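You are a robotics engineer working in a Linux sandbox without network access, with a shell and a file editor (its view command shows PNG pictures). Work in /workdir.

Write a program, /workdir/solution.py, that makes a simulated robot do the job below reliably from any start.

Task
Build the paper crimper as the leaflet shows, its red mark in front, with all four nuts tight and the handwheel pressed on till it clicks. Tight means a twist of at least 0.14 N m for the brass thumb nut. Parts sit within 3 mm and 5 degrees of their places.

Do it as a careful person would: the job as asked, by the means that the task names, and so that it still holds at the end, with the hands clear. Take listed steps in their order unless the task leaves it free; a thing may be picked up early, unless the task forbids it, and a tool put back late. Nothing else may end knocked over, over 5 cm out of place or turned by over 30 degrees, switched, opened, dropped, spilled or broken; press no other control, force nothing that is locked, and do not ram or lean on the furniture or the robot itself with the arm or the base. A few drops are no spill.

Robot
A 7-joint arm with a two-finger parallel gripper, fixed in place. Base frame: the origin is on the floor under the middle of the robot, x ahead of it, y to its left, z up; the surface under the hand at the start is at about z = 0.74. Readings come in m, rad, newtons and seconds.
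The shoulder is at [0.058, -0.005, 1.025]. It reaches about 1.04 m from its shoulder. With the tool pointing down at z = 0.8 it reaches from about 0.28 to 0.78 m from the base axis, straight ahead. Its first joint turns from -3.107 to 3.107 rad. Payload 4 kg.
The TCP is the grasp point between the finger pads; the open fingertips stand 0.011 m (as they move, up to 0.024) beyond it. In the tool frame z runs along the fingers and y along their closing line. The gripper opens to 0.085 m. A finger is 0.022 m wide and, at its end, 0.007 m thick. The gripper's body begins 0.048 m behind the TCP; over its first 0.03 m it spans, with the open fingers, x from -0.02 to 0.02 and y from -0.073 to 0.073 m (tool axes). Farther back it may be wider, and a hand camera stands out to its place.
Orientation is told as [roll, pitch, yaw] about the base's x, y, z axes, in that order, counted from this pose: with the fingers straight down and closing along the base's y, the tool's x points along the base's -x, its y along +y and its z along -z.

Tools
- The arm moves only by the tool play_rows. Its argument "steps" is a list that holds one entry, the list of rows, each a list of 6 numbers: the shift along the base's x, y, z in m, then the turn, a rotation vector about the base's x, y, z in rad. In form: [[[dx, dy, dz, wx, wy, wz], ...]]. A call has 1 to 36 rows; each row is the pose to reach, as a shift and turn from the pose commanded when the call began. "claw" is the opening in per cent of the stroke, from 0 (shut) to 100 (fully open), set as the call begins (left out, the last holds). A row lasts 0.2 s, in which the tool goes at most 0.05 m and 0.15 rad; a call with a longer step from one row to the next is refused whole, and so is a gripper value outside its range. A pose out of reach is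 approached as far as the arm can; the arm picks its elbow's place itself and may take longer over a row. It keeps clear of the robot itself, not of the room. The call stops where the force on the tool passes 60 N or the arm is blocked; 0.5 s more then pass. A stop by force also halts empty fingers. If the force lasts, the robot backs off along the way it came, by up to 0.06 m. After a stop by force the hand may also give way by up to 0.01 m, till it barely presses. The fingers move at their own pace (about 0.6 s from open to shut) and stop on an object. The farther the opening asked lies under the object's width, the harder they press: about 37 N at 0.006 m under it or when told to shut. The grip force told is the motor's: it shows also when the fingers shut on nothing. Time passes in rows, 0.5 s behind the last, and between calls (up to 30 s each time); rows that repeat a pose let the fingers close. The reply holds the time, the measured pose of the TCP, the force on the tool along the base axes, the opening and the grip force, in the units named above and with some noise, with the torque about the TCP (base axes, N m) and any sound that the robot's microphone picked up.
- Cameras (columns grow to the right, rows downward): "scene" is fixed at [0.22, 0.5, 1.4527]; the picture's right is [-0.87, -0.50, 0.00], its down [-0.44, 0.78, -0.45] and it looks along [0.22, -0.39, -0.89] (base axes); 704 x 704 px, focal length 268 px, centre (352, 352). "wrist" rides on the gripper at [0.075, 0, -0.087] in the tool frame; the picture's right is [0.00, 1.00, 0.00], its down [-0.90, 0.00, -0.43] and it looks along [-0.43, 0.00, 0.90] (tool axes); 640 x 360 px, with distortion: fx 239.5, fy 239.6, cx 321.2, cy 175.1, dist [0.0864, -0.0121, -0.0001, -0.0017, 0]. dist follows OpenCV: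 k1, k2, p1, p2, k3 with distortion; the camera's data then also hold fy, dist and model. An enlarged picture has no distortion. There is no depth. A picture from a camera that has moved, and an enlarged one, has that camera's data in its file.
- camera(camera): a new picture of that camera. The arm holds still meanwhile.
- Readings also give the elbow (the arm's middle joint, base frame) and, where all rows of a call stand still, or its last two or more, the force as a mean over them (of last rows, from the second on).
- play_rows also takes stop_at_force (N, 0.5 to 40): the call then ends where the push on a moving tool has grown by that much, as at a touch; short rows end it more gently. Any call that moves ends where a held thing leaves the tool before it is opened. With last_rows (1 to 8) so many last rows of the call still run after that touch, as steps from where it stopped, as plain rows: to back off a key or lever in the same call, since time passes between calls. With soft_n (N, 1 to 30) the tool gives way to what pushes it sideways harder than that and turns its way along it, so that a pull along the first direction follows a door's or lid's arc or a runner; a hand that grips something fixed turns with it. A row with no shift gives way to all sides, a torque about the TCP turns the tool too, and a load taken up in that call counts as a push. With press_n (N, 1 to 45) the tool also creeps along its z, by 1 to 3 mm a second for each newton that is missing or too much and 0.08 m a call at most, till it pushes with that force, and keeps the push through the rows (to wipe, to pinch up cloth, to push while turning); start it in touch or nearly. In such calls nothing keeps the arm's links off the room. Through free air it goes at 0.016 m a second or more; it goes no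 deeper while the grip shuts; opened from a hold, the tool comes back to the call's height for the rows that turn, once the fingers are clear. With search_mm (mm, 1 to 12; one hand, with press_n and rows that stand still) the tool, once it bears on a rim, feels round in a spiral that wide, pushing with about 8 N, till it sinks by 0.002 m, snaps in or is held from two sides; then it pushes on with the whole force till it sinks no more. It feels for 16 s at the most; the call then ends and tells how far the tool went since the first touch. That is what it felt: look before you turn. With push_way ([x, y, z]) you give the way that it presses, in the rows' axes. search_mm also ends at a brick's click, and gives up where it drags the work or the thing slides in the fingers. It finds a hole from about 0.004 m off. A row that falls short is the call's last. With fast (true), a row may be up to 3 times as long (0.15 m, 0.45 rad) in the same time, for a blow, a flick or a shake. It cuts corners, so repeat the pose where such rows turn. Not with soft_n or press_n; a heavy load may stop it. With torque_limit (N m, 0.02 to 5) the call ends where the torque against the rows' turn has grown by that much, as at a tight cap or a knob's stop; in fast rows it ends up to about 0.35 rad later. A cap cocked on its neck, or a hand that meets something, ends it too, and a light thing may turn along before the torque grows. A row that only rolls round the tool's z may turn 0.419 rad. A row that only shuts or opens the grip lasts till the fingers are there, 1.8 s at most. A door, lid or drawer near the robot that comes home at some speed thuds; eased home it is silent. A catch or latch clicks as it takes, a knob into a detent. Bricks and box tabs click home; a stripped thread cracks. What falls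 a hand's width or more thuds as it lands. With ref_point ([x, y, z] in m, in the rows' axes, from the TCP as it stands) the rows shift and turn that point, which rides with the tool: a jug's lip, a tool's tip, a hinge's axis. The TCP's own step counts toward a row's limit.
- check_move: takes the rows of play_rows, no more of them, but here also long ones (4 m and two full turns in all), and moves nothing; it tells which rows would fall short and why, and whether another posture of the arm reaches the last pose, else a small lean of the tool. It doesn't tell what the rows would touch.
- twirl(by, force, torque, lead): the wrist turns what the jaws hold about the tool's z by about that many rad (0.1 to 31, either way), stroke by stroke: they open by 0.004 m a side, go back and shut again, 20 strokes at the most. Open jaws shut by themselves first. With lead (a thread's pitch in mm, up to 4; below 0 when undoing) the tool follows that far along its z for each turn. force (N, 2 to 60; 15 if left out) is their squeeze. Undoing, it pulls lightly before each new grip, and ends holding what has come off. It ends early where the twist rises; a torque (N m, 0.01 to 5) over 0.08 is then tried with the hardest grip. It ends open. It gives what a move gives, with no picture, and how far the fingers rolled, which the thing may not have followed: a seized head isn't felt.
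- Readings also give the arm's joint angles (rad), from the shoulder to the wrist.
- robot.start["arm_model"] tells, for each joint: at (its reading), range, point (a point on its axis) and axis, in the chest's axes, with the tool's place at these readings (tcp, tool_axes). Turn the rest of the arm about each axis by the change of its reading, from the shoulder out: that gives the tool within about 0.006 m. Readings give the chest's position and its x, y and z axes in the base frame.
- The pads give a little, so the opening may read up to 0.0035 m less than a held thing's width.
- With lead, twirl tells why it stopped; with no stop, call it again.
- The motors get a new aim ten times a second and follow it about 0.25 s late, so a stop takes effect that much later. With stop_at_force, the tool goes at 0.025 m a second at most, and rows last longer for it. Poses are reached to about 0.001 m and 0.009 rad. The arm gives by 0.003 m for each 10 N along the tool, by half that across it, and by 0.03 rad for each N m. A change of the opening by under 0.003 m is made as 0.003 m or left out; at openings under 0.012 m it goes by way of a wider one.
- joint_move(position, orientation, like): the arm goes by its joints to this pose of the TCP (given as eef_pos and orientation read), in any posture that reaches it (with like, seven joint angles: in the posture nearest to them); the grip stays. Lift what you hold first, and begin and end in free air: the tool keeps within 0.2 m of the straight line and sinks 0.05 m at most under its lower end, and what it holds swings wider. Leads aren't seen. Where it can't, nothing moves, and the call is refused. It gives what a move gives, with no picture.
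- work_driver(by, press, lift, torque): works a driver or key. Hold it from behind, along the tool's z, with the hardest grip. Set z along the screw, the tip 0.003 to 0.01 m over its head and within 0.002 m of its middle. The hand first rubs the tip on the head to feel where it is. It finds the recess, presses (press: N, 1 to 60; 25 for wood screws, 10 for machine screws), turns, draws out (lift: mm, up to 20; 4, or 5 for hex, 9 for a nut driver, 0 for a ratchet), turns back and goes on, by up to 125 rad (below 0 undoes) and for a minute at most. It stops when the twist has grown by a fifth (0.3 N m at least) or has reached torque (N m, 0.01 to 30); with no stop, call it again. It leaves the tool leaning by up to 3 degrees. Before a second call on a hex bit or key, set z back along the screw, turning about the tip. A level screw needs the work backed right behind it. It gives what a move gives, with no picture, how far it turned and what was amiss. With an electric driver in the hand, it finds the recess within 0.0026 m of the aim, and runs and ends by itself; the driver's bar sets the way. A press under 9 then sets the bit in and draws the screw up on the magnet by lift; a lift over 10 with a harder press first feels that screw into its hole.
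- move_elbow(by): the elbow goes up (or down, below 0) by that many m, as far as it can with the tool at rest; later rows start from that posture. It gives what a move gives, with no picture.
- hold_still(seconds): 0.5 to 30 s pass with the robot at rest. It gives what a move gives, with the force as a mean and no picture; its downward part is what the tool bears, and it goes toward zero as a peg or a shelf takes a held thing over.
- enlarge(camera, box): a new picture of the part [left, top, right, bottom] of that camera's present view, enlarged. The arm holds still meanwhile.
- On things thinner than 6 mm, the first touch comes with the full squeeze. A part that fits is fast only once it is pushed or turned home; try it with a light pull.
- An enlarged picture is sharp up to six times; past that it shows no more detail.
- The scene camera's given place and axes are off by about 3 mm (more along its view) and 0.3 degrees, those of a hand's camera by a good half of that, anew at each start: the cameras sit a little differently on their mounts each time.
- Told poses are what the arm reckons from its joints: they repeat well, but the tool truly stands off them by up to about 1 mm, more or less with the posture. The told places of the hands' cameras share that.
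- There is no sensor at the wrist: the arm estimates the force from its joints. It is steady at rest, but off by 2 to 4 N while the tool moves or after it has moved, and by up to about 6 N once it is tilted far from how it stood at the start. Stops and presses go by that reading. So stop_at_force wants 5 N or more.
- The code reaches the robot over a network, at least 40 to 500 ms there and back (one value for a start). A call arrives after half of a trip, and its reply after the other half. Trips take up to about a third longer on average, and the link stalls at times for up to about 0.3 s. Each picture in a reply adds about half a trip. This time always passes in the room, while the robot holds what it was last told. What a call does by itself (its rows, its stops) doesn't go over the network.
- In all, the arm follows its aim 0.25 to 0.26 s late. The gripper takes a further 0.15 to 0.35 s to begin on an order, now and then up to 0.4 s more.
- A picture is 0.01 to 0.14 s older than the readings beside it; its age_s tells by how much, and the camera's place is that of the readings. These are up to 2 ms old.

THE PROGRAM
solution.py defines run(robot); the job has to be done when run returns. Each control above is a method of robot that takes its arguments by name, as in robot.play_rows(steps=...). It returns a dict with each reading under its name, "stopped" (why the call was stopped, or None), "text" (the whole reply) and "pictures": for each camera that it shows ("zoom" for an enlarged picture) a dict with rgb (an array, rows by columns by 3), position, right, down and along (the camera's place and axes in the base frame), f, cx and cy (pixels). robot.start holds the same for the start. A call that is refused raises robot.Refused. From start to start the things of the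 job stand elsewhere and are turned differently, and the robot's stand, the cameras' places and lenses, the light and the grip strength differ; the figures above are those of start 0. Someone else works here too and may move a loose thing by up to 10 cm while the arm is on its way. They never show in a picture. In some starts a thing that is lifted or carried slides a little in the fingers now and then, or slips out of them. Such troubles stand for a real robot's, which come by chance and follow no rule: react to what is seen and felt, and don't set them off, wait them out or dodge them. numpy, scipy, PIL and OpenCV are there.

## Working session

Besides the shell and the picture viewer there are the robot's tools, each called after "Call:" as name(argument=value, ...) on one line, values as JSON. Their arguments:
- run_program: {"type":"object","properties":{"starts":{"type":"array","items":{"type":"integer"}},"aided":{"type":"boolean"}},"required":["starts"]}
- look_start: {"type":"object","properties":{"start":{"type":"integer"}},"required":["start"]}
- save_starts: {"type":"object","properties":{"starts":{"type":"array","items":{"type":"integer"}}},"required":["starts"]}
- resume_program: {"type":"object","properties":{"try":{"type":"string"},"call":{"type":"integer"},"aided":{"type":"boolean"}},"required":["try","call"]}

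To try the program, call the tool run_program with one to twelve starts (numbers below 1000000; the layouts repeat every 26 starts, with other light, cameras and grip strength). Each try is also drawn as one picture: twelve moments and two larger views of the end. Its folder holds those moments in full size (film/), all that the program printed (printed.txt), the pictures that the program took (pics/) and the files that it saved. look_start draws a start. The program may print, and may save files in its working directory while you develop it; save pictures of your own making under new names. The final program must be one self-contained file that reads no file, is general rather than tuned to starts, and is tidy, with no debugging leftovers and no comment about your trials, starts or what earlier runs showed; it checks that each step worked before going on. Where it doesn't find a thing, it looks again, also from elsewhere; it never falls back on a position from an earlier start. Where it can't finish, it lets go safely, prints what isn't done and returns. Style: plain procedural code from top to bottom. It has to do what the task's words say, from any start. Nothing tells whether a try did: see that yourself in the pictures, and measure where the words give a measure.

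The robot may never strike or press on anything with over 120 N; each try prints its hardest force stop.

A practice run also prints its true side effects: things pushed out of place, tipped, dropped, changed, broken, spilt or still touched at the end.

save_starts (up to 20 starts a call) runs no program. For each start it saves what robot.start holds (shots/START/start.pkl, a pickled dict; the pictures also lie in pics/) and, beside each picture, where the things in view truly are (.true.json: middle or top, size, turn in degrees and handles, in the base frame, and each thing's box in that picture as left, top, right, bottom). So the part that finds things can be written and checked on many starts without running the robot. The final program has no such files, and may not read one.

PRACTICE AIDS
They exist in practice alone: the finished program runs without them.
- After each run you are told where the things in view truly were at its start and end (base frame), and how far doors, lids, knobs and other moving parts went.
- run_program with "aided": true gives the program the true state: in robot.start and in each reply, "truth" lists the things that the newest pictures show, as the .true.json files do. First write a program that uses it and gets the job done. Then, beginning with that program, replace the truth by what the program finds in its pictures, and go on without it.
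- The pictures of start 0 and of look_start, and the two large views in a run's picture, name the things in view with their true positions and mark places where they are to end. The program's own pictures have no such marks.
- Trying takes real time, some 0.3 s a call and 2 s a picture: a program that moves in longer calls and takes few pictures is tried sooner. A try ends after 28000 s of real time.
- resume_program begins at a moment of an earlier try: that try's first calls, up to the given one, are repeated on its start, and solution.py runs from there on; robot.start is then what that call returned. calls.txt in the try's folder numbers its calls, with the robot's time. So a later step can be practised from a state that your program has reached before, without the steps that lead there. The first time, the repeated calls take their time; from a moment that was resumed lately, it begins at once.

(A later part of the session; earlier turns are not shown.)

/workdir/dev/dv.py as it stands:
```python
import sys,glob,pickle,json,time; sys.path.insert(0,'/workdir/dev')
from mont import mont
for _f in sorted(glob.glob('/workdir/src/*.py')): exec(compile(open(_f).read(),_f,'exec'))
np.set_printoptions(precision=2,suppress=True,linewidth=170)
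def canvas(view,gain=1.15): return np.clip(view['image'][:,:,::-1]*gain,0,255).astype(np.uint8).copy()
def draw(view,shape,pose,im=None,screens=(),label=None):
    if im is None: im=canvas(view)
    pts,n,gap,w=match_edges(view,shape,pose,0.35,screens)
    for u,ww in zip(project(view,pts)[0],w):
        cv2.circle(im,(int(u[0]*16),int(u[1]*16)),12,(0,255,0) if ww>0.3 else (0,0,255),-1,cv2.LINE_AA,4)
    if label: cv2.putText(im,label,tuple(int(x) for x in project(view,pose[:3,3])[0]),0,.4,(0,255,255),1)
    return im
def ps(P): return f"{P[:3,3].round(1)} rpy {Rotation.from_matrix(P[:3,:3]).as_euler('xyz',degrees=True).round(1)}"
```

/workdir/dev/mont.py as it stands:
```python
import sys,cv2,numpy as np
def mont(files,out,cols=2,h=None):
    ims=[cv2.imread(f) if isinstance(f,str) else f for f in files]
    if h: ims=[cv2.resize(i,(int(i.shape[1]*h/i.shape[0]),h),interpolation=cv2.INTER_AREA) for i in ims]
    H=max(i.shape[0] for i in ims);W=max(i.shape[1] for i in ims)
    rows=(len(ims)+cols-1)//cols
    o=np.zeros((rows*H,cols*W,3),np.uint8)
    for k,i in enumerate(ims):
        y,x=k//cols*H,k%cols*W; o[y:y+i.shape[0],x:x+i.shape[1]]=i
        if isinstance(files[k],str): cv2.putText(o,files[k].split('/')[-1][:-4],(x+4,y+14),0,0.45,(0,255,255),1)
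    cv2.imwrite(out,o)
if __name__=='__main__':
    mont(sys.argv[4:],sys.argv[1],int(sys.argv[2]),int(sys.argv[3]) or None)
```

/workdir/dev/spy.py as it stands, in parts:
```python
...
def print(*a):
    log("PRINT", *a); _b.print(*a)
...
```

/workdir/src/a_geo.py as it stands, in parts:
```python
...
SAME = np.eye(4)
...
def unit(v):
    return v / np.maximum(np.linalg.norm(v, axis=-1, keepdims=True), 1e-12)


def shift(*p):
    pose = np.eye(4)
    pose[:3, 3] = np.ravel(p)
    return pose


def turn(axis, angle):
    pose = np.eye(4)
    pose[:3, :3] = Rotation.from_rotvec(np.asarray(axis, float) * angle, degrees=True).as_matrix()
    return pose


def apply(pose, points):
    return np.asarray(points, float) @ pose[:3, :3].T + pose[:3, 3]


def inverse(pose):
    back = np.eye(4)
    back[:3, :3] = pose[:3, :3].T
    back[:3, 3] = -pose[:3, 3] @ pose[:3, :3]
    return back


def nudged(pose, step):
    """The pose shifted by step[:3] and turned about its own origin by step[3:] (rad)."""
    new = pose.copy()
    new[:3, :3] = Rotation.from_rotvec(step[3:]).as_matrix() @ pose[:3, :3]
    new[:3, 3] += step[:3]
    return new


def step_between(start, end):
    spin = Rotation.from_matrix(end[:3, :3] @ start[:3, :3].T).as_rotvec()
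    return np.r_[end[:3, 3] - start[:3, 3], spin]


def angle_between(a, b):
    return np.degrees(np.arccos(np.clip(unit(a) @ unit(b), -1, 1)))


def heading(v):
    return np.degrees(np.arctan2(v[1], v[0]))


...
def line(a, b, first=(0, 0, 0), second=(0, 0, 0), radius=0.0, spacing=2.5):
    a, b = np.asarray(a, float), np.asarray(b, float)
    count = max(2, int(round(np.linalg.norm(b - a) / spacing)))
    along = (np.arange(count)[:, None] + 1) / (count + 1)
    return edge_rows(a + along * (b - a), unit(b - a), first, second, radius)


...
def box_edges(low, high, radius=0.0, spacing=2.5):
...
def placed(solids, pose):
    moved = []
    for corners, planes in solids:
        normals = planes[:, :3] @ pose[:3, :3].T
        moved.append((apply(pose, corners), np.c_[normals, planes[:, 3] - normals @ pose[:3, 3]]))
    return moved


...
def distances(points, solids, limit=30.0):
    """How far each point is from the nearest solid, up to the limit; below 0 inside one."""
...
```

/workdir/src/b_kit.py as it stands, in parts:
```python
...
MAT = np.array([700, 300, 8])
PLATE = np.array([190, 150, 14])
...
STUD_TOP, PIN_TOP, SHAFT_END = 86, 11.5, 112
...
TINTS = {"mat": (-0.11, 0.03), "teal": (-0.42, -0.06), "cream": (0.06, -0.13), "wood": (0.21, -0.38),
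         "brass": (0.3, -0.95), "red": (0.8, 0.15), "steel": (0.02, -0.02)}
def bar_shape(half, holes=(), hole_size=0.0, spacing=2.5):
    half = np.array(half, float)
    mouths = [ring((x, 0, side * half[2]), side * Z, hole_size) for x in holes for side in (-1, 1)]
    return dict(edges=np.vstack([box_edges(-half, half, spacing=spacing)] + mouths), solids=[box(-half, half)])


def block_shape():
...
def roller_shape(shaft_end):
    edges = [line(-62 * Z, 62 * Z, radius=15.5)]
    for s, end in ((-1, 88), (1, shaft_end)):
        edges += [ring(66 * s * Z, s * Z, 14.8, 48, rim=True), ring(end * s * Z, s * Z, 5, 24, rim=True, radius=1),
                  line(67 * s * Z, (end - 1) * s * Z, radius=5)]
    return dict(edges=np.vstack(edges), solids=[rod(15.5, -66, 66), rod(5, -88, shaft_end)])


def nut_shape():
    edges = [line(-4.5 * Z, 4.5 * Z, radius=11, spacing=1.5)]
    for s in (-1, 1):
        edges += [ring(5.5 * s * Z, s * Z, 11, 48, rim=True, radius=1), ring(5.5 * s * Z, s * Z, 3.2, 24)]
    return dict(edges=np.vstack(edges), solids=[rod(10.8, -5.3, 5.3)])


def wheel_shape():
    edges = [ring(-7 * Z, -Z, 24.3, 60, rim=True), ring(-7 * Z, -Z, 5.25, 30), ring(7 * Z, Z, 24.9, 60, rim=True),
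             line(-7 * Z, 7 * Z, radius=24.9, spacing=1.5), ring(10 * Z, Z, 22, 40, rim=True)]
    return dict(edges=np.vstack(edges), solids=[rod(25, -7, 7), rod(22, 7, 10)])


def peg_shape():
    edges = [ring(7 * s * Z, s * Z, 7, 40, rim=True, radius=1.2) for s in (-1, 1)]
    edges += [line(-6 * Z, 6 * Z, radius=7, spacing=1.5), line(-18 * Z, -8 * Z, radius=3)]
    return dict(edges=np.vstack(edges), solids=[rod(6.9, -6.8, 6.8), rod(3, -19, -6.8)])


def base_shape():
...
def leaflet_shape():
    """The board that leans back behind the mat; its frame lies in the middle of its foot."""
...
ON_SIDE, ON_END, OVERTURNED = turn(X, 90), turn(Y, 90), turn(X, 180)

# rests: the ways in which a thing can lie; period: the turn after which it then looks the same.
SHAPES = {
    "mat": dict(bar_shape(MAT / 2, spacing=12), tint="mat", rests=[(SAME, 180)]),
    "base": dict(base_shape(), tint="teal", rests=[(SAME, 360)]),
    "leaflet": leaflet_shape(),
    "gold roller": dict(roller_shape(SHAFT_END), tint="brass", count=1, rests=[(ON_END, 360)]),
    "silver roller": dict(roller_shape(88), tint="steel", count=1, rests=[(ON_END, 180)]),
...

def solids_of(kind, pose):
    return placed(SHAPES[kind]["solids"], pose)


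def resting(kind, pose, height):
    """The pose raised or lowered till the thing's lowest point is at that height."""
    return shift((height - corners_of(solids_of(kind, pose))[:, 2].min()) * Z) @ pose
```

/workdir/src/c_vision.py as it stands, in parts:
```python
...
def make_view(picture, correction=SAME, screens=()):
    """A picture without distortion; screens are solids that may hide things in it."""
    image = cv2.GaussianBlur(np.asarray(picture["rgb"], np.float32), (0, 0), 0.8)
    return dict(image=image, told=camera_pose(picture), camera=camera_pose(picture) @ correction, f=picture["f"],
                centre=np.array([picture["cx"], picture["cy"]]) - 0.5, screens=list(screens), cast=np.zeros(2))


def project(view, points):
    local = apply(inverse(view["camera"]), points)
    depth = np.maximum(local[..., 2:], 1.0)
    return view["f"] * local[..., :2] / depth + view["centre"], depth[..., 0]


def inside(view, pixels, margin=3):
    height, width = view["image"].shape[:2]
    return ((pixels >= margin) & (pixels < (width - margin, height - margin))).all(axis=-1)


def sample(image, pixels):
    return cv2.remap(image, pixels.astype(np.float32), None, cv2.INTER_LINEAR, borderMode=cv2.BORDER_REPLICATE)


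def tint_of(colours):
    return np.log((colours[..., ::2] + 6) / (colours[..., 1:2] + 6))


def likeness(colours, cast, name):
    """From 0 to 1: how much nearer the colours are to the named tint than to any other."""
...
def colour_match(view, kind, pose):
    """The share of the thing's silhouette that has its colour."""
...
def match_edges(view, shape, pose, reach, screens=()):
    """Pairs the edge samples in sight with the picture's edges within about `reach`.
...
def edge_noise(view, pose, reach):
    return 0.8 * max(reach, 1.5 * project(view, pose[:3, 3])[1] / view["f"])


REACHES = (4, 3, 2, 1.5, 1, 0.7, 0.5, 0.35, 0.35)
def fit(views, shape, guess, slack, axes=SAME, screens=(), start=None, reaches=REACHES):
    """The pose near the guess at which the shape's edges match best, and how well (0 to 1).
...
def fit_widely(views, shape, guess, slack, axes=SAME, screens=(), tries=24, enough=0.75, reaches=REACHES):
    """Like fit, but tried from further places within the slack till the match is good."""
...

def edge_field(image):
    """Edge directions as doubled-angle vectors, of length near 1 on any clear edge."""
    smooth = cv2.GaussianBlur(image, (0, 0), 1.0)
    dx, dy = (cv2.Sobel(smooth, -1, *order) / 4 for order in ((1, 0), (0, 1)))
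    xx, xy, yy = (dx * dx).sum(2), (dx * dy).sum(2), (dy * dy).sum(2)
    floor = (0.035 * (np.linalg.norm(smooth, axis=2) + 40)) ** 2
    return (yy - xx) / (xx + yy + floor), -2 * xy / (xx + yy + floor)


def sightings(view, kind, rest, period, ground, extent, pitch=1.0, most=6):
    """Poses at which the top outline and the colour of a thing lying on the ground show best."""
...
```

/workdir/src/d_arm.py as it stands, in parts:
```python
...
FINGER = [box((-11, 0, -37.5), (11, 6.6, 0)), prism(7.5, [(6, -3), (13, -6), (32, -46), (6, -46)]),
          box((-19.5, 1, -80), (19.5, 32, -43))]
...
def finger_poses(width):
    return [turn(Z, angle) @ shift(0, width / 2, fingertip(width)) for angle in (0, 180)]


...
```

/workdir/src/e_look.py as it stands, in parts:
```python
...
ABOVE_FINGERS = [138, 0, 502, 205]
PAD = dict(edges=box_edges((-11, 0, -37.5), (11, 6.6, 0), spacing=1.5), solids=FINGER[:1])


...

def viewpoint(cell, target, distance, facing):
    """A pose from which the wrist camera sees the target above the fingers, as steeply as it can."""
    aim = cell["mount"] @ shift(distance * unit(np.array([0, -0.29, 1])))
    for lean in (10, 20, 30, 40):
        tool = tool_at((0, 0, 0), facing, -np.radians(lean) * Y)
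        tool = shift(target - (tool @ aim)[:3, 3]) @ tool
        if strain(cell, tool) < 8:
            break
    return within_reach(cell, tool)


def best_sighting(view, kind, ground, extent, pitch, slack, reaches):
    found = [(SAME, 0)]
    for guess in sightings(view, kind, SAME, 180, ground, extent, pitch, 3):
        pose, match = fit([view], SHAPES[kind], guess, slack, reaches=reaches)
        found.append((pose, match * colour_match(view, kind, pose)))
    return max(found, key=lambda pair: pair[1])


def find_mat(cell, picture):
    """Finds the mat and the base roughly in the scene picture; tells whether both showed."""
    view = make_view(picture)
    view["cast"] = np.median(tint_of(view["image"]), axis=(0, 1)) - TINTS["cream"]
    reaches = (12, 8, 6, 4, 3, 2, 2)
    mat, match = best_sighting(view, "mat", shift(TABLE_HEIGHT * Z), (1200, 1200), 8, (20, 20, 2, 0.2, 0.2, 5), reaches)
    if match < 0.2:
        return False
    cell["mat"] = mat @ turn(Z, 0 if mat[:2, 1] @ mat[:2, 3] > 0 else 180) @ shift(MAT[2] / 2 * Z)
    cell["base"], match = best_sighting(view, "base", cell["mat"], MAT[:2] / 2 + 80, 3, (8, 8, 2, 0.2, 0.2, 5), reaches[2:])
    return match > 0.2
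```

View /tmp/a.png

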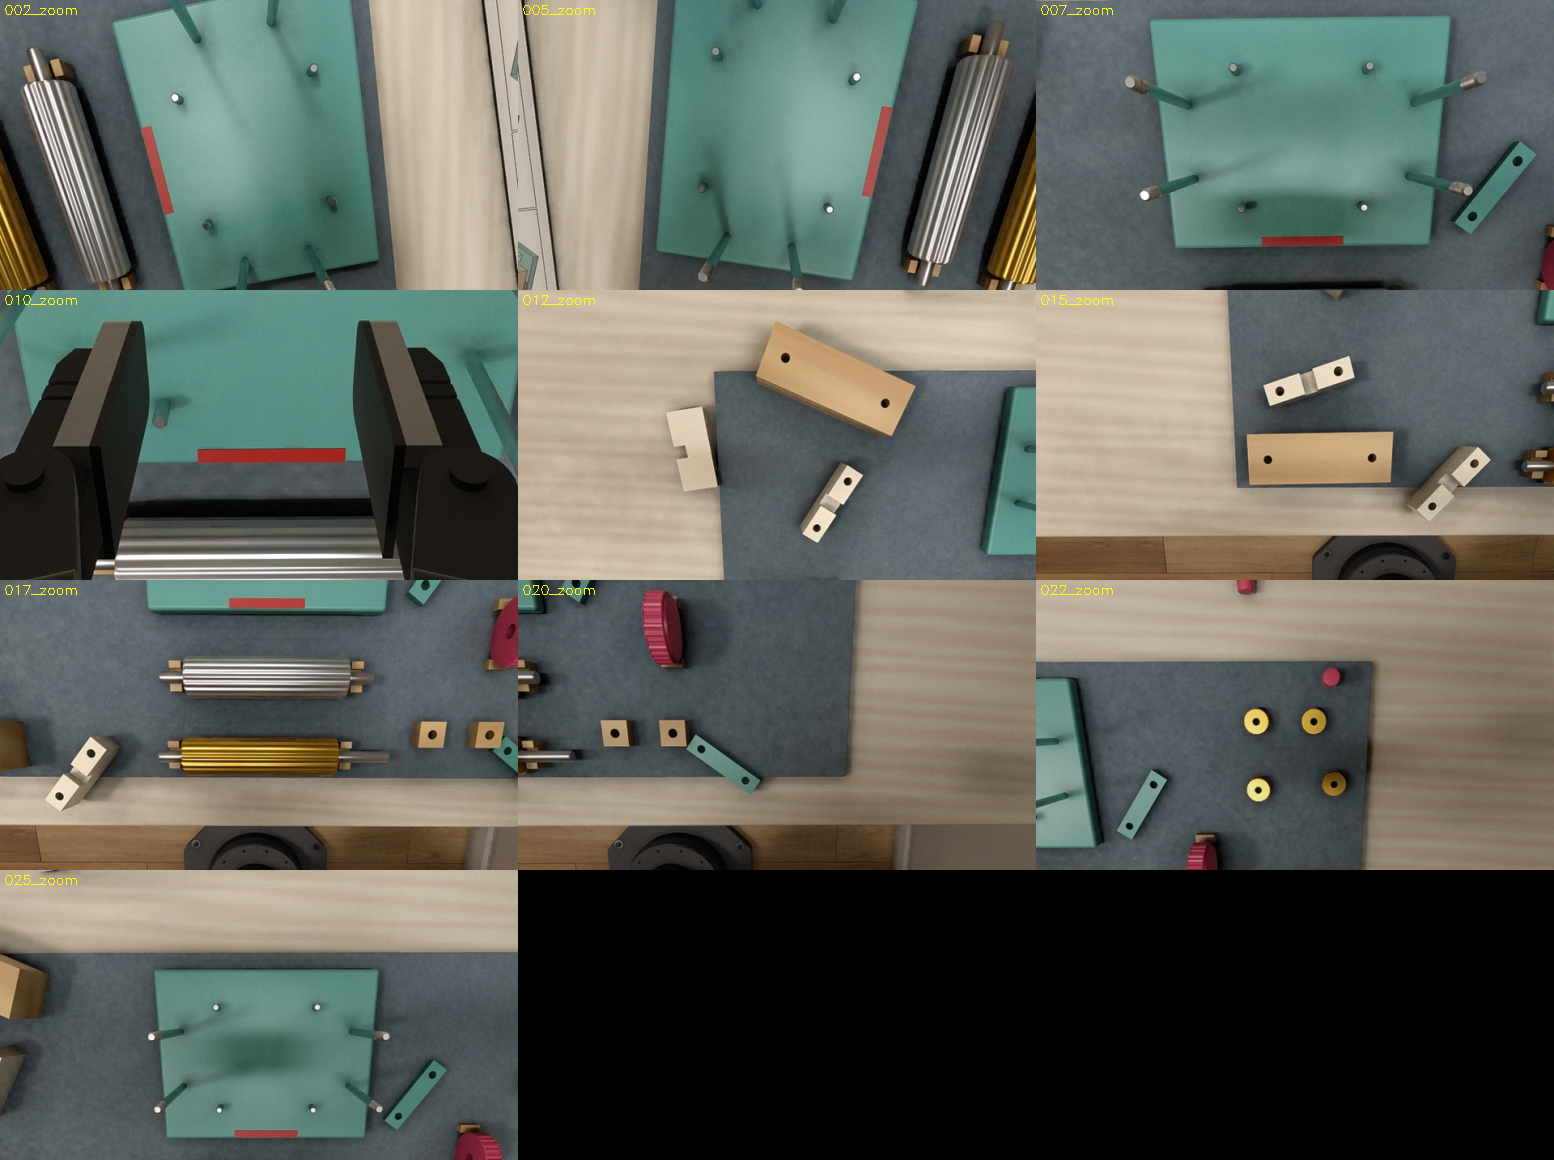

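```bash
cd /workdir && cat >> src/e_look.py <<'E'


def solve_mount(cell, base_views, finger_view):
    """Corrects the wrist camera's place and the base's pose together; tells how well the base matches."""
    base, correction = cell["base"], SAME
    prior = np.diag(np.r_[20, 20, 10, np.radians([0.1, 0.1, 10]), 1.5, 1.5, 3, np.radians([0.3, 0.3, 0.3])] ** -2.0)
    level = shift(base[:3, 3]) @ turn(Z, heading(base[:, 0]))
    for reach in (6, 6, 4) + REACHES + REACHES[-2:]:
        matrix, pull, weights = prior.copy(), prior @ np.r_[step_between(base, level), step_between(correction, SAME)], []
        sights = [(view, SHAPES["base"], base, 1) for view in base_views]
        sights += [(finger_view, PAD, finger_view["tool"] @ pose, 0) for pose in finger_poses(cell["width"])]
        for view, shape, pose, is_base in sights:
            view.update(camera=view["told"] @ correction, screens=view["screens"] if is_base else [])
            near = reach if is_base else reach / 2
            points, ways, gaps, weight = match_edges(view, shape, pose, near)
            told = view["told"][:3, :3]
            rows = np.c_[is_base * ways, is_base * np.cross(points - base[:3, 3], ways),
                         -ways @ told, -np.cross(points - view["camera"][:3, 3], ways) @ told]
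            trust = weight / edge_noise(view, pose, max(near, 1)) ** 2
            matrix += rows.T @ (rows * trust[:, None])
            pull += rows.T @ (trust * gaps)
            weights.append(weight)
        step = np.linalg.solve(matrix, pull)
        base, correction = nudged(base, step[:6]), nudged(correction, step[6:])
    cell.update(base=shift(base[:3, 3]) @ turn(Z, heading(base[:, 0])), correction=correction)
    return np.concatenate(weights[:len(base_views)]).mean()
E
cat >> dev/dv.py <<'E'
def load(run):
    d=pickle.load(open(f'/workdir/runs/{run}/data.pkl','rb')); cell=d['cell']; views={}
    for e in d['data']:
        fingers=[s for p in finger_poses(e['w']) for s in placed(FINGER,e['tool']@p)]
        views.setdefault(e['tag'],[]).append(dict(make_view(e['pic'],SAME,fingers),tool=e['tool'],w=e['w']))
    return cell,views
def truth(s):
    out=[]
    for f in glob.glob(f'/workdir/shots/{s}/pics/*.true.json'):
        for t in json.load(open(f))['things']:
            if not any(t['name']==o['name'] and t['centre']==o['centre'] for o in out): out.append(t)
    return out
E
cat > /tmp/t4.py <<'E'
exec(open('dev/dv.py').read())
for s in range(12):
    cell,V=load(f'007_start{s}')
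    if 'finger' not in V: continue
    t=time.time(); cell['width']=V['finger'][0]['w']
    q=solve_mount(cell,V['base'],V['finger'][0])
    b=[t for t in truth(s) if t['name']=='crimper base'][0]
    print(s,round(q,2),ps(cell['base']),b['centre'],b['yaw'],'corr',step_between(SAME,cell['correction'])*[1,1,1,57.3,57.3,57.3],round(time.time()-t,1))
    for v in V['base']:
        P,q=fit([v],SHAPES['base'],cell['base'],(2,2,.1,.05,.05,1)); print('     ',round(q,2),step_between(cell['base'],P)*[1,1,1,57.3,57.3,57.3],end='')
    print()
    if s==4:
        ims=[draw(v,SHAPES['base'],cell['base']) for v in V['base']]; f=V['finger'][0]; im=None
        for p in finger_poses(f['w']): im=draw(f,PAD,f['tool']@p,im)
        mont(ims+[im],'/tmp/a.png',2)
E
python3 /tmp/t4.py
```

```text
0 0.66 [509.8 336.3 761.4] rpy [  0.    0.  -34.5] [0.51, 0.336, 0.798] 145.0 corr [-0.9  -0.32 -0.43  0.05  0.04  0.03] 0.2
      0.68 [-0.03  0.02  0.02 -0.   -0.01  0.02]      0.68 [ 0.01  0.04  0.01 -0.   -0.01  0.03]      0.65 [ 0.02 -0.07 -0.01  0.   -0.01 -0.03]
1 0.76 [426.  453.6 761.6] rpy [  0.    0.  -42.8] [0.426, 0.454, 0.798] -43.0 corr [ 0.36  0.15 -0.42  0.17  0.05 -0.09] 0.2
      0.8 [-0.15  0.09  0.02 -0.01 -0.    0.02]      0.82 [-0.06  0.12 -0.   -0.    0.   -0.01]      0.76 [ 0.15 -0.14 -0.03 -0.03  0.01  0.  ]
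2 0.71 [376.7 506.2 761.4] rpy [  0.    0.  -43.4] [0.378, 0.505, 0.798] -44.0 corr [-0.06 -1.39 -0.22  0.23 -0.02 -0.24] 0.2
      0.68 [ 0.07 -0.02  0.08  0.01  0.    0.  ]      0.76 [ 0.03 -0.06 -0.06  0.01  0.   -0.  ]      0.71 [-0.08  0.06  0.    0.03  0.    0.02]
3 0.75 [346.7 465.7 762.4] rpy [  0.   0. -45.] [0.346, 0.466, 0.798] -45.0 corr [-0.37  2.51 -0.57 -0.04 -0.03  0.05] 0.2
      0.77 [-0.   -0.08 -0.03 -0.   -0.01  0.  ]      0.8 [-0.09  0.07  0.03  0.   -0.    0.01]      0.76 [ 0.08 -0.   -0.02 -0.02  0.01  0.01]
4 0.78 [452.3 431.1 760.9] rpy [  0.   0. -45.] [0.452, 0.431, 0.798] -45.0 corr [ 1.35  0.91  1.32 -0.15  0.17  0.18] 0.2
      0.78 [-0.09  0.05  0.    0.01 -0.02  0.01]      0.8 [-0.01  0.07  0.02  0.01 -0.01  0.03]      0.77 [ 0.06 -0.08 -0.02  0.   -0.02 -0.01]
5 0.2 [556.  424.9 757.8] rpy [  0.    0.  -38.3] [0.559, 0.429, 0.798] 141.0 corr [ 1.03 -0.58  0.28 -0.02 -0.45 -0.52] 0.2
      0.21 [ 0.13  0.35  0.02 -0.01  0.    0.2 ]      0.18 [-0.01 -0.26  0.02  0.01  0.    0.11]      0.17 [-0.34 -0.3   0.02  0.01 -0.01 -0.24]
6 0.73 [452.5 359.2 761.3] rpy [  0.    0.  -44.9] [0.452, 0.36, 0.798] -45.0 corr [-0.63 -0.87 -3.18 -0.08 -0.04  0.16] 0.2
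      0.72 [ 0.05 -0.02  0.01 -0.01 -0.01  0.01]      0.76 [ 0.06 -0.07  0.03 -0.01 -0.01 -0.01]      0.73 [-0.05  0.04 -0.03 -0.01 -0.01 -0.01]
7 0.77 [452.  430.2 761.5] rpy [  0.    0.  -44.8] [0.452, 0.431, 0.798] -45.0 corr [ 0.88 -1.59  2.28  0.01 -0.04 -0.12] 0.2
      0.79 [-0.01 -0.05  0.01 -0.   -0.    0.02]      0.81 [-0.11  0.09 -0.02 -0.   -0.01 -0.01]      0.76 [ 0.05 -0.01 -0.    0.   -0.01 -0.01]
8 0.7 [418.2 454.1 762.2] rpy [  0.   0. -43.] [0.418, 0.454, 0.798] -43.0 corr [-0.12  1.48  0.43 -0.08 -0.06 -0.18] 0.2
      0.72 [-0.04 -0.03 -0.01  0.   -0.01  0.01]      0.74 [-0.16  0.15 -0.01  0.01 -0.01  0.04]      0.69 [ 0.1  -0.05 -0.    0.02 -0.01 -0.  ]
9 0.71 [486.7 395.4 761.3] rpy [  0.    0.  -45.2] [0.487, 0.395, 0.798] -45.0 corr [ 0.35  0.35 -2.9  -0.05 -0.19  0.11] 0.2
      0.76 [-0.08  0.07  0.01 -0.   -0.   -0.02]      0.7 [-0.03 -0.03  0.03  0.   -0.02  0.04]      0.7 [ 0.09 -0.04 -0.05  0.01 -0.01 -0.01]
11 0.75 [487.9 465.8 762.4] rpy [  0.   0. -45.] [0.487, 0.466, 0.798] -45.0 corr [ 0.11 -1.48 -0.48 -0.19  0.04 -0.15] 0.2
      0.77 [ 0.12 -0.09  0.02 -0.01 -0.01  0.03]      0.79 [ 0.03 -0.08  0.02  0.01 -0.02  0.  ]      0.75 [-0.09  0.11 -0.05  0.01 -0.01 -0.03]
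```

View /tmp/a.png

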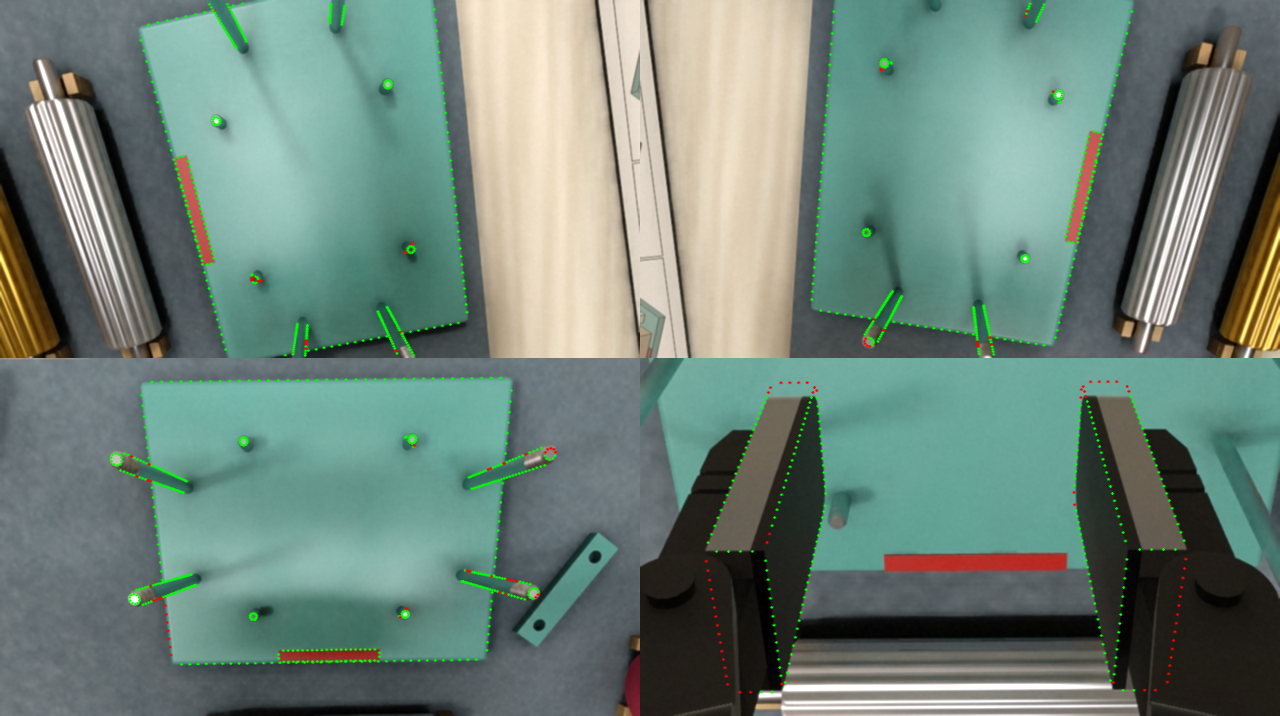

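```bash
cd /workdir && python3 - <<'E'
p='src/e_look.py'; s=open(p).read()
s=s.replace('''PAD = dict(edges=box_edges((-11, 0, -37.5), (11, 6.6, 0), spacing=1.5), solids=FINGER[:1])
''','''PAD_CORNERS = [((11, 0, -5), (11, 0, -37.5)), ((11, 6.6, -5), (11, 6.6, -37.5)), ((-11, 0, -5), (-11, 0, -37.5)),
               ((11, 0, -37.5), (11, 6.6, -37.5)), ((11, 0, -37.5), (-11, 0, -37.5)), ((6, 0, 0), (-6, 0, 0))]
PAD = dict(edges=np.vstack([line(a, b, X, -Y, spacing=1.5) for a, b in PAD_CORNERS]), solids=[])
''')
s=s.replace('''    cell["base"], match = best_sighting(view, "base", cell["mat"], MAT[:2] / 2 + 80, 3, (8, 8, 2, 0.2, 0.2, 5), reaches[2:])
    return match > 0.2
''','''    cell["base"], match = best_sighting(view, "base", cell["mat"], MAT[:2] / 2 + 80, 3, (8, 8, 2, 0.2, 0.2, 5), reaches[2:])
    cell["leaflet"] = find_leaflet(view, cell["mat"])
    return match > 0.2


def find_leaflet(view, mat):
    """The place behind the mat at which the leaflet's outline shows best."""
    field = cv2.GaussianBlur(np.dstack(edge_field(view["image"], 0.5, 0.02)), (0, 0), 1.0)
    edges = SHAPES["leaflet"]["edges"]
    spots = np.array(list(itertools.product(range(-160, 200, 6), range(172, 330, 5), [-MAT[2]])))
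    found = []
    for angle in range(-16, 17, 2):
        points = apply(mat, apply(turn(Z, angle), edges[:, :3]) + spots[:, None])
        pixels = project(view, points)[0]
        along = project(view, points + edges[:, 3:6] @ (mat @ turn(Z, angle))[:3, :3].T)[0] - pixels
        double = 2 * np.arctan2(along[..., 1], along[..., 0])
        score = (sample(field, pixels) * np.dstack([np.cos(double), np.sin(double)])).sum(2).mean(1)
        found.append((score.max(), mat @ shift(spots[score.argmax()]) @ turn(Z, angle)))
    return max(found, key=lambda pair: pair[0])[1]
''')
open(p,'w').write(s)
p='src/c_vision.py'; s=open(p).read()
s=s.replace("def edge_field(image):","def edge_field(image, blur=1.0, faint=0.035):").replace("cv2.GaussianBlur(image, (0, 0), 1.0)\n    dx","cv2.GaussianBlur(image, (0, 0), blur)\n    dx").replace("floor = (0.035 *","floor = (faint *")
open(p,'w').write(s)
E
cat > /tmp/t3.py <<'E'
exec(open('dev/dv.py').read())
out=[]
for s in range(13):
    t=time.time()
    st=pickle.load(open(f'shots/{s}/start.pkl','rb'))
    cell={}
    ok=find_mat(cell,st['pictures']['scene'])
    print(s,ok,ps(inverse(cell['mat'])@cell['leaflet']),round(time.time()-t,1))
    v=make_view(st['pictures']['scene']); im=canvas(v)
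    u=project(v,apply(cell['leaflet'],SHAPES['leaflet']['edges'][:,:3]))[0]
    for a in u[::2]: cv2.circle(im,(int(a[0]),int(a[1])),2,(0,0,255),-1)
    c=np.clip(u.mean(0).astype(int),190,704-190); out.append(im[c[1]-190:c[1]+190,c[0]-190:c[0]+190])
mont(out,'/tmp/a.png',5,280)
E
python3 /tmp/t3.py
```

```text
0 True [-16. 237.  -8.] rpy [0. 0. 0.] 2.2
1 True [-22. 207.  -8.] rpy [0. 0. 2.] 2.3
2 True [ 26. 222.  -8.] rpy [ 0.  0. -4.] 2.2
3 True [  8. 232.  -8.] rpy [0. 0. 0.] 2.0
4 True [ 26. 237.  -8.] rpy [0. 0. 6.] 2.1
5 True [-64. 222.  -8.] rpy [ 0.  0. -6.] 2.0
6 True [-100.  227.   -8.] rpy [ 0.  0. -8.] 2.2
7 True [ 62. 222.  -8.] rpy [ 0.  0. -4.] 2.2
8 True [ 80. 222.  -8.] rpy [0. 0. 4.] 2.2
9 True [-70. 187.  -8.] rpy [ 0.  0. -2.] 2.0
10 True [104. 202.  -8.] rpy [0. 0. 0.] 2.1
11 True [-64. 207.  -8.] rpy [0. 0. 6.] 2.2
12 True [-46. 242.  -8.] rpy [  0.   0. -10.] 2.0
```

View /tmp/a.png

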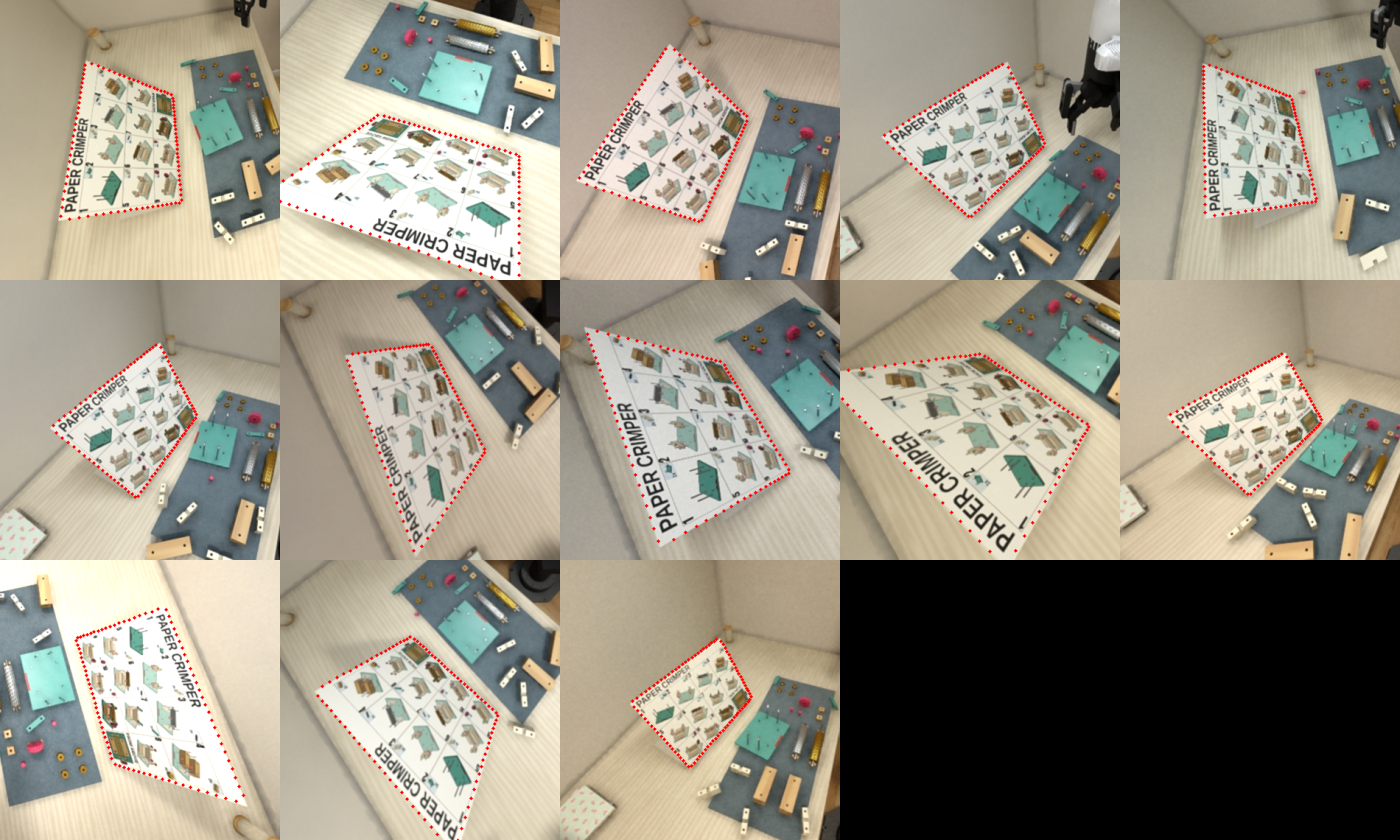

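```bash
cd /workdir && python3 - <<'E'
p='src/e_look.py'; s=open(p).read()
s=s.replace('''def viewpoint(cell, target, distance, facing):
    """A pose from which the wrist camera sees the target above the fingers, as steeply as it can."""
    aim = cell["mount"] @ shift(distance * unit(np.array([0, -0.29, 1])))''','''def viewpoint(cell, target, distance, facing, ray=(0, -0.29, 1)):
    """A pose from which the wrist camera sees the target along its ray, as steeply as it can."""
    aim = cell["mount"] @ shift(distance * unit(np.array(ray)))''')
s+='''

def with_mark_in_front(views, base):
    """The base's pose, turned round if the red mark shows on its other side."""
    mark = np.array([[(x, -70, 0) for x in range(-25, 26, 5)]])

    def redness(pose):
        return sum(likeness(sample(view["image"], project(view, apply(pose, mark))[0]), view["cast"], "red").sum()
                   for view in views)

    return max((base, base @ turn(Z, 180)), key=redness)


def calibrate(cell, views, finger_view):
    rough, _ = fit_widely(views, SHAPES["base"], cell["base"], (8, 8, 5, 0.1, 0.1, 2), enough=0.6,
                          reaches=(10, 8, 6, 4, 3, 2, 1.5, 1.5))
    cell["base"] = with_mark_in_front(views, rough)
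    match = solve_mount(cell, views, finger_view)
    rise = cell["base"][2, 3] - PLATE[2] - cell["mat"][2, 3]
    cell["mat"] = shift(rise * Z) @ shift(cell["mat"][:3, 3]) @ turn(Z, heading(cell["mat"][:, 0]))
    cell["leaflet"] = shift(rise * Z) @ cell["leaflet"]
    spots = np.array([[(x, y, 0) for x in range(-340, 341, 20) for y in range(-140, 141, 20)]])
    spots = apply(cell["mat"], spots[:, distances(apply(cell["mat"], spots[0]), solids_of("base", cell["base"])) > 20])
    colours = [sample(view["image"], pixels)[inside(view, pixels)] for view in views for pixels in [project(view, spots)[0]]]
    cell["cast"] = np.median(tint_of(np.vstack(colours)), axis=0) - TINTS["mat"]
    return match > 0.45


def floor_under(cell, point):
    """The height of the plate, the mat or the table, whichever lies under the point."""
    for frame, size in ((cell["base"], PLATE), (cell["mat"], MAT)):
        if (np.abs(apply(inverse(frame), point)[:2]) < size[:2] / 2).all():
            return frame[2, 3]
    return cell["mat"][2, 3] - MAT[2]


def levelled(kind, pose):
    """The pose tipped into the nearest way in which the thing can lie on a level surface."""
    up = pose[2, :3]
    ups = [sign * axis for axis in (X, Y, Z) for sign in (-1, 1)]
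    if "round" in SHAPES[kind]:
        ups = [Z, -Z, unit(up * (1, 1, 0))]
    nearest = pose[:3, :3] @ max(ups, key=lambda axis: axis @ up)
    return nudged(pose, np.r_[0, 0, 0, unit(np.cross(nearest, Z)) * np.radians(angle_between(nearest, Z))])


def locate(cell, views, kind, guess, slack, screens=(), tries=0):
    """Where a loose thing is and how well it matches; lying level, unless a tilt matches better."""
    shape = SHAPES[kind]
    free, free_match = fit_widely(views, shape, guess, slack, screens=screens, tries=tries)
    level = resting(kind, levelled(kind, free), floor_under(cell, free[:3, 3]))
    ray = free[:3, 3] - views[-1]["camera"][:3, 3]
    level[:2, 3] += ray[:2] * (level[2, 3] - free[2, 3]) / ray[2]
    level, match = fit(views, shape, level, (3, 3, shape.get("perch", 0.05), 0.01, 0.01, 5), screens=screens)
    return (level, match) if match > free_match - 0.03 else (free, free_match)


def overlap(a, b):
    """Whether two things seen would take up the same room."""
    if np.linalg.norm(a["pose"][:3, 3] - b["pose"][:3, 3]) > 230:
        return False
    for one, other in ((a, b), (b, a)):
        core = 0.7 * SHAPES[one["kind"]]["edges"][::3, :3] * np.array([[[0.0]], [[0.5]], [[1.0]]])
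        if distances(apply(one["pose"], core.reshape(-1, 3)), solids_of(other["kind"], other["pose"])).min() < 0:
            return True
    return False


def things_in(cell, views, wanted):
    """The loose things that the views show best, at most the wanted number of each kind."""
    crimper = [dict(kind="base", pose=cell["base"])] + cell["built"]
    screens = [solid for thing in crimper for solid in solids_of(thing["kind"], thing["pose"])]
    seen = []
    for view, kind in itertools.product(views, wanted):
        for rest, period in SHAPES[kind]["rests"]:
            for guess in sightings(view, kind, rest, period, cell["mat"], MAT[:2] / 2 + 170, SHAPES[kind]["pitch"]):
                if colour_match(view, kind, guess) < 0.45 or any(overlap(dict(kind=kind, pose=guess), t) for t in crimper):
                    continue
                pose, match = locate(cell, [view], kind, guess, (4, 4, 3, 12, 12, 6))
                shown = inside(view, project(view, apply(pose, SHAPES[kind]["edges"][:, :3]))[0]).mean()
                seen.append(dict(kind=kind, pose=pose, score=match * colour_match(view, kind, pose) * shown, view=view))
    things = []
    for thing in sorted(seen, key=lambda thing: -thing["score"]):
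        missing = sum(other["kind"] == thing["kind"] for other in things) < wanted[thing["kind"]]
        if thing["score"] > 0.25 and missing and not any(overlap(thing, other) for other in things + crimper):
            things.append(thing)
    return things, seen
'''
open(p,'w').write(s)
p='src/b_kit.py'; s=open(p).read()
i=s.index('# rests: the ways'); j=s.index('def solids_of')
s=s[:i]+'''# rests: the ways in which a thing can lie, each with the turn after which it then looks the same.
# pitch: the step in which pictures are searched for it. perch: how high a holder may keep it.
SHAPES = {
    "mat": dict(bar_shape(MAT / 2, spacing=12), tint="mat"),
    "base": dict(base_shape(), tint="teal"),
    "leaflet": leaflet_shape(),
    "gold roller": dict(roller_shape(SHAFT_END), tint="brass", round=True, pitch=3, perch=2, rests=[(ON_END, 360)]),
    "silver roller": dict(roller_shape(88), tint="steel", round=True, pitch=3, perch=2, rests=[(ON_END, 180)]),
    "feed table": dict(bar_shape((58, 20, 20.5), (-42, 42), 3.35), tint="wood", pitch=2.5,
                       rests=[(SAME, 180), (ON_SIDE, 180)]),
    "handwheel": dict(wheel_shape(), tint="red", round=True, pitch=2,
                      rests=[(ON_END, 360), (SAME, 1), (OVERTURNED, 1)]),
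    "bearing block": dict(block_shape(), tint="cream", pitch=1.6,
                          rests=[(SAME, 180), (ON_SIDE, 360), (OVERTURNED, 180)]),
    "bearing cap": dict(bar_shape((35, 8, 4), (-24, 24), 3.5), tint="teal", pitch=1.6,
                        rests=[(SAME, 180), (ON_SIDE, 180)]),
    "thumb nut": dict(nut_shape(), tint="brass", round=True, pitch=1, rests=[(SAME, 1), (ON_END, 180)]),
    "guide peg": dict(peg_shape(), tint="red", round=True, pitch=1.2, rests=[(SAME, 1), (ON_END, 360), (OVERTURNED, 1)]),
    "peg stand": dict(bar_shape((10, 10, 8), (0,), 3.4), tint="wood", pitch=1.2, rests=[(SAME, 90)]),
}
KIT = {"gold roller": 1, "silver roller": 1, "feed table": 2, "handwheel": 1, "bearing block": 4, "bearing cap": 2,
       "thumb nut": 4, "guide peg": 2, "peg stand": 2}


'''+s[j:]
open(p,'w').write(s)
E
cat > /tmp/t5.py <<'E'
exec(open('dev/dv.py').read())
NAMES={'gold fluted roller':'gold roller','silver fluted roller':'silver roller','paper guide peg':'guide peg','brass thumb nut':'thumb nut'}
def prep(s):
    cell,V=load(f'007_start{s}')
    find_mat(cell,pickle.load(open(f'shots/{s}/start.pkl','rb'))['pictures']['scene'])
    cell['width']=V['finger'][0]['w']
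    ok=calibrate(cell,V['base'],V['finger'][0])
    for v in V['survey']: v.update(camera=v['told']@cell['correction'],cast=cell['cast'])
    M,q=fit(V['survey'],SHAPES['mat'],cell['mat']@shift(0,0,-4),(6,6,.05,.01,.01,1),reaches=(10,8,6,4,3,2,1.5,1))
    cell['mat']=M@shift(0,0,4)
    print('START',s,ok,ps(cell['base']),cell['cast'],'mat',round(q,2),ps(cell['mat']))
    return cell,V
if __name__=='__main__':
  for s in map(int,sys.argv[1:]):
    cell,V=prep(s); t=time.time()
    things,seen=things_in(cell,V['survey'],KIT)
    print('  time',round(time.time()-t,1),len(seen),len(things))
    tr=truth(s)
    for th in sorted(things,key=lambda t:t['kind']):
        c=[t for t in tr if NAMES.get(t['name'],t['name'])==th['kind']]
        t=min(c,key=lambda t:np.linalg.norm(1000*np.array(t['centre'])-th['pose'][:3,3])) if c else None
        print('  ',th['kind'].ljust(14),round(th['score'],2),ps(th['pose']),'' if t is None else f"err {(th['pose'][:3,3]-1000*np.array(t['centre'])).round(1)} tilt {t['tilt']}")
    rej=[x for x in seen if not any(overlap(x,t) and x['kind']==t['kind'] for t in things)]
    print('  rejected',[(x['kind'],round(x['score'],2)) for x in sorted(rej,key=lambda x:-x['score'])[:6]])
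    ims=[]
    for v in V['survey']:
        im=canvas(v)
        for th in things: draw(v,SHAPES[th['kind']],th['pose'],im)
        ims.append(im)
    mont(ims,f'/tmp/s{s}.png',2)
    for th in things: th.pop('view')
    cell['loose']=things; pickle.dump(cell,open(f'/tmp/cell{s}.pkl','wb'))
E
python3 /tmp/t5.py 4 5
```

```text
START 4 True [452.3 431.1 760.9] rpy [  0.   0. -45.] [0.03 0.  ] mat 0.57 [409.9 388.8 746.9] rpy [ -0.    0.  -44.9]
  time 36.0 270 17
   bearing block  0.83 [261.  591.2 762.9] rpy [-0.  -0.  13.3] err [ 0.   1.2 -1.1] tilt 0
   bearing block  0.79 [194.3 399.7 761.2] rpy [-0.4 -0.6  4. ] err [ 0.3 -0.3 -2.8] tilt 0
   bearing block  0.77 [164.8 545.4 762.9] rpy [  0.   -0.  -27.7] err [-0.2  0.4 -1.1] tilt 0
   bearing block  0.6 [340.2 361.8 760.2] rpy [178.4  -0.6 -45. ] err [146.2 -38.2  -3.8] tilt 0
   bearing cap    0.86 [526.5 307.1 750.9] rpy [-0.   0.  10.3] err [ 0.5  0.1 -1.1] tilt 0
   bearing cap    0.56 [480.1 123.9 750.9] rpy [ 0.   0.  98.9] err [ 1.1  0.9 -1.1] tilt 0
   feed table     0.84 [129.4 497.4 767.4] rpy [  0.    0.  -44.3] err [ 0.4  0.4 -0.6] tilt 0
   feed table     0.78 [328.8 661.9 767.4] rpy [ -0.   -0.  112.4] err [-0.2  0.9 -0.6] tilt 0
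   guide peg      0.78 [728.  262.4 753.7] rpy [-180.     0.   -44.9] err [ 3.   0.4 -7.3] tilt 0
   guide peg      0.69 [517.5 235.1 753.9] rpy [ -3.1  79.8 137.7] err [-207.5  -26.9   -7.1] tilt 0
   peg stand      0.5 [469.3 175.3 757.5] rpy [  1.3  -4.8 -46.8] 
   peg stand      0.39 [434.7 209.4 754.9] rpy [  0.   -0.  -49.3] 
   silver roller  0.28 [192.8 691.6 754.9] rpy [-90.   89.5 -36.6] err [-170.2  349.6  -10.1] tilt 90
   thumb nut      0.76 [323.9 292.7 757.7] rpy [ 180.    86.5 -134.8] err [-290.1   52.7    4.7] tilt 0
   thumb nut      0.73 [300.3 316.2 757.7] rpy [-179.1   86.6 -134.2] err [-313.7   76.2    4.7] tilt 0
   thumb nut      0.62 [667.9 194.6 749.5] rpy [  1.9  -1.5 -45.1] err [-24.1 -52.4  -3.5] tilt 0
   thumb nut      0.61 [288.6 314.2 758.1] rpy [-177.1   88.6 -132.3] err [-325.4   74.2    5.1] tilt 0
  rejected [('guide peg', np.float64(0.59)), ('bearing block', np.float64(0.57)), ('gold roller', np.float64(0.54)), ('silver roller', np.float64(0.52)), ('guide peg', np.float64(0.51)), ('thumb nut', np.float64(0.48))]
START 5 True [558.6 427.6 763.1] rpy [  0.    0.  141.3] [-0.04  0.03] mat 0.43 [482.9 384.9 749.1] rpy [ -0.  -0. -45.]
  time 33.3 270 18
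   bearing block  0.83 [205.5 584.3 765.1] rpy [ 0.   0.  47.1] err [-0.5 -0.7  1.1] tilt 0
   bearing block  0.83 [249.8 431.7 765.1] rpy [ -0.4  -0.1 -38.2] err [-0.2 -0.3  1.1] tilt 0
   bearing block  0.77 [347.1 621.2 765.1] rpy [  0.    0.  113.5] err [ 0.1 -0.8  1.1] tilt 0
   bearing block  0.61 [430.3 340.2 762.2] rpy [179.1  -1.1 -45. ] err [180.3 -91.8  -1.8] tilt 0
   bearing cap    0.87 [535.8 257.1 753.1] rpy [ 0.   0.  62.7] err [-0.2  0.1  1.1] tilt 0
   bearing cap    0.64 [792.1 281.2 753.1] rpy [  0.    0.  129.4] err [0.1 0.2 1.1] tilt 0
   feed table     0.85 [264.4 483.5 769.6] rpy [ -0.   -0.  -44.9] err [ 0.4 -0.5  1.6] tilt 0
   feed table     0.77 [277.2 698.  767.5] rpy [-6.3  4.4 78.7] err [-0.8 -1.   0.5] tilt 8
   guide peg      0.67 [542.3 146.7 767.8] rpy [ -0.6   2.4 -45. ] err [ 0.3 -1.3  6.8] tilt 0
   guide peg      0.66 [588.2 234.9 756.9] rpy [ 15.6  77.5 141.3] err [46.2 86.9 -4.1] tilt 0
   handwheel      0.37 [595.4 221.2 775.5] rpy [-26.1  84.8 -70.2] 
   peg stand      0.45 [538.4 173.6 759.8] rpy [ -3.3  -5.1 -44.6] 
   peg stand      0.42 [504.3 208.2 757.1] rpy [ -0.   -0.  -39.9] 
   silver roller  0.29 [480.3 620.3 756.3] rpy [ -89.9   90.  -134.8] err [ 46.3 278.3  -8.7] tilt 90
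   thumb nut      0.77 [384.4 300.8 759.9] rpy [ 178.7   87.2 -136.1] err [-300.6   60.8    6.9] tilt 0
   thumb nut      0.59 [721.  203.8 751.3] rpy [  0.6  -1.3 -45. ] err [ 36.  -36.2  -1.7] tilt 0
   thumb nut      0.52 [359.1 311.8 759.9] rpy [-89.8  90.  -45.4] err [-325.9   71.8    6.9] tilt 0
   thumb nut      0.48 [763.4 246.5 750.8] rpy [  2.7  -1.3 -45. ] err [ 0.4 -0.5 -2.2] tilt 0
  rejected [('guide peg', np.float64(0.66)), ('guide peg', np.float64(0.66)), ('guide peg', np.float64(0.63)), ('gold roller', np.float64(0.6)), ('guide peg', np.float64(0.56)), ('guide peg', np.float64(0.53))]
```

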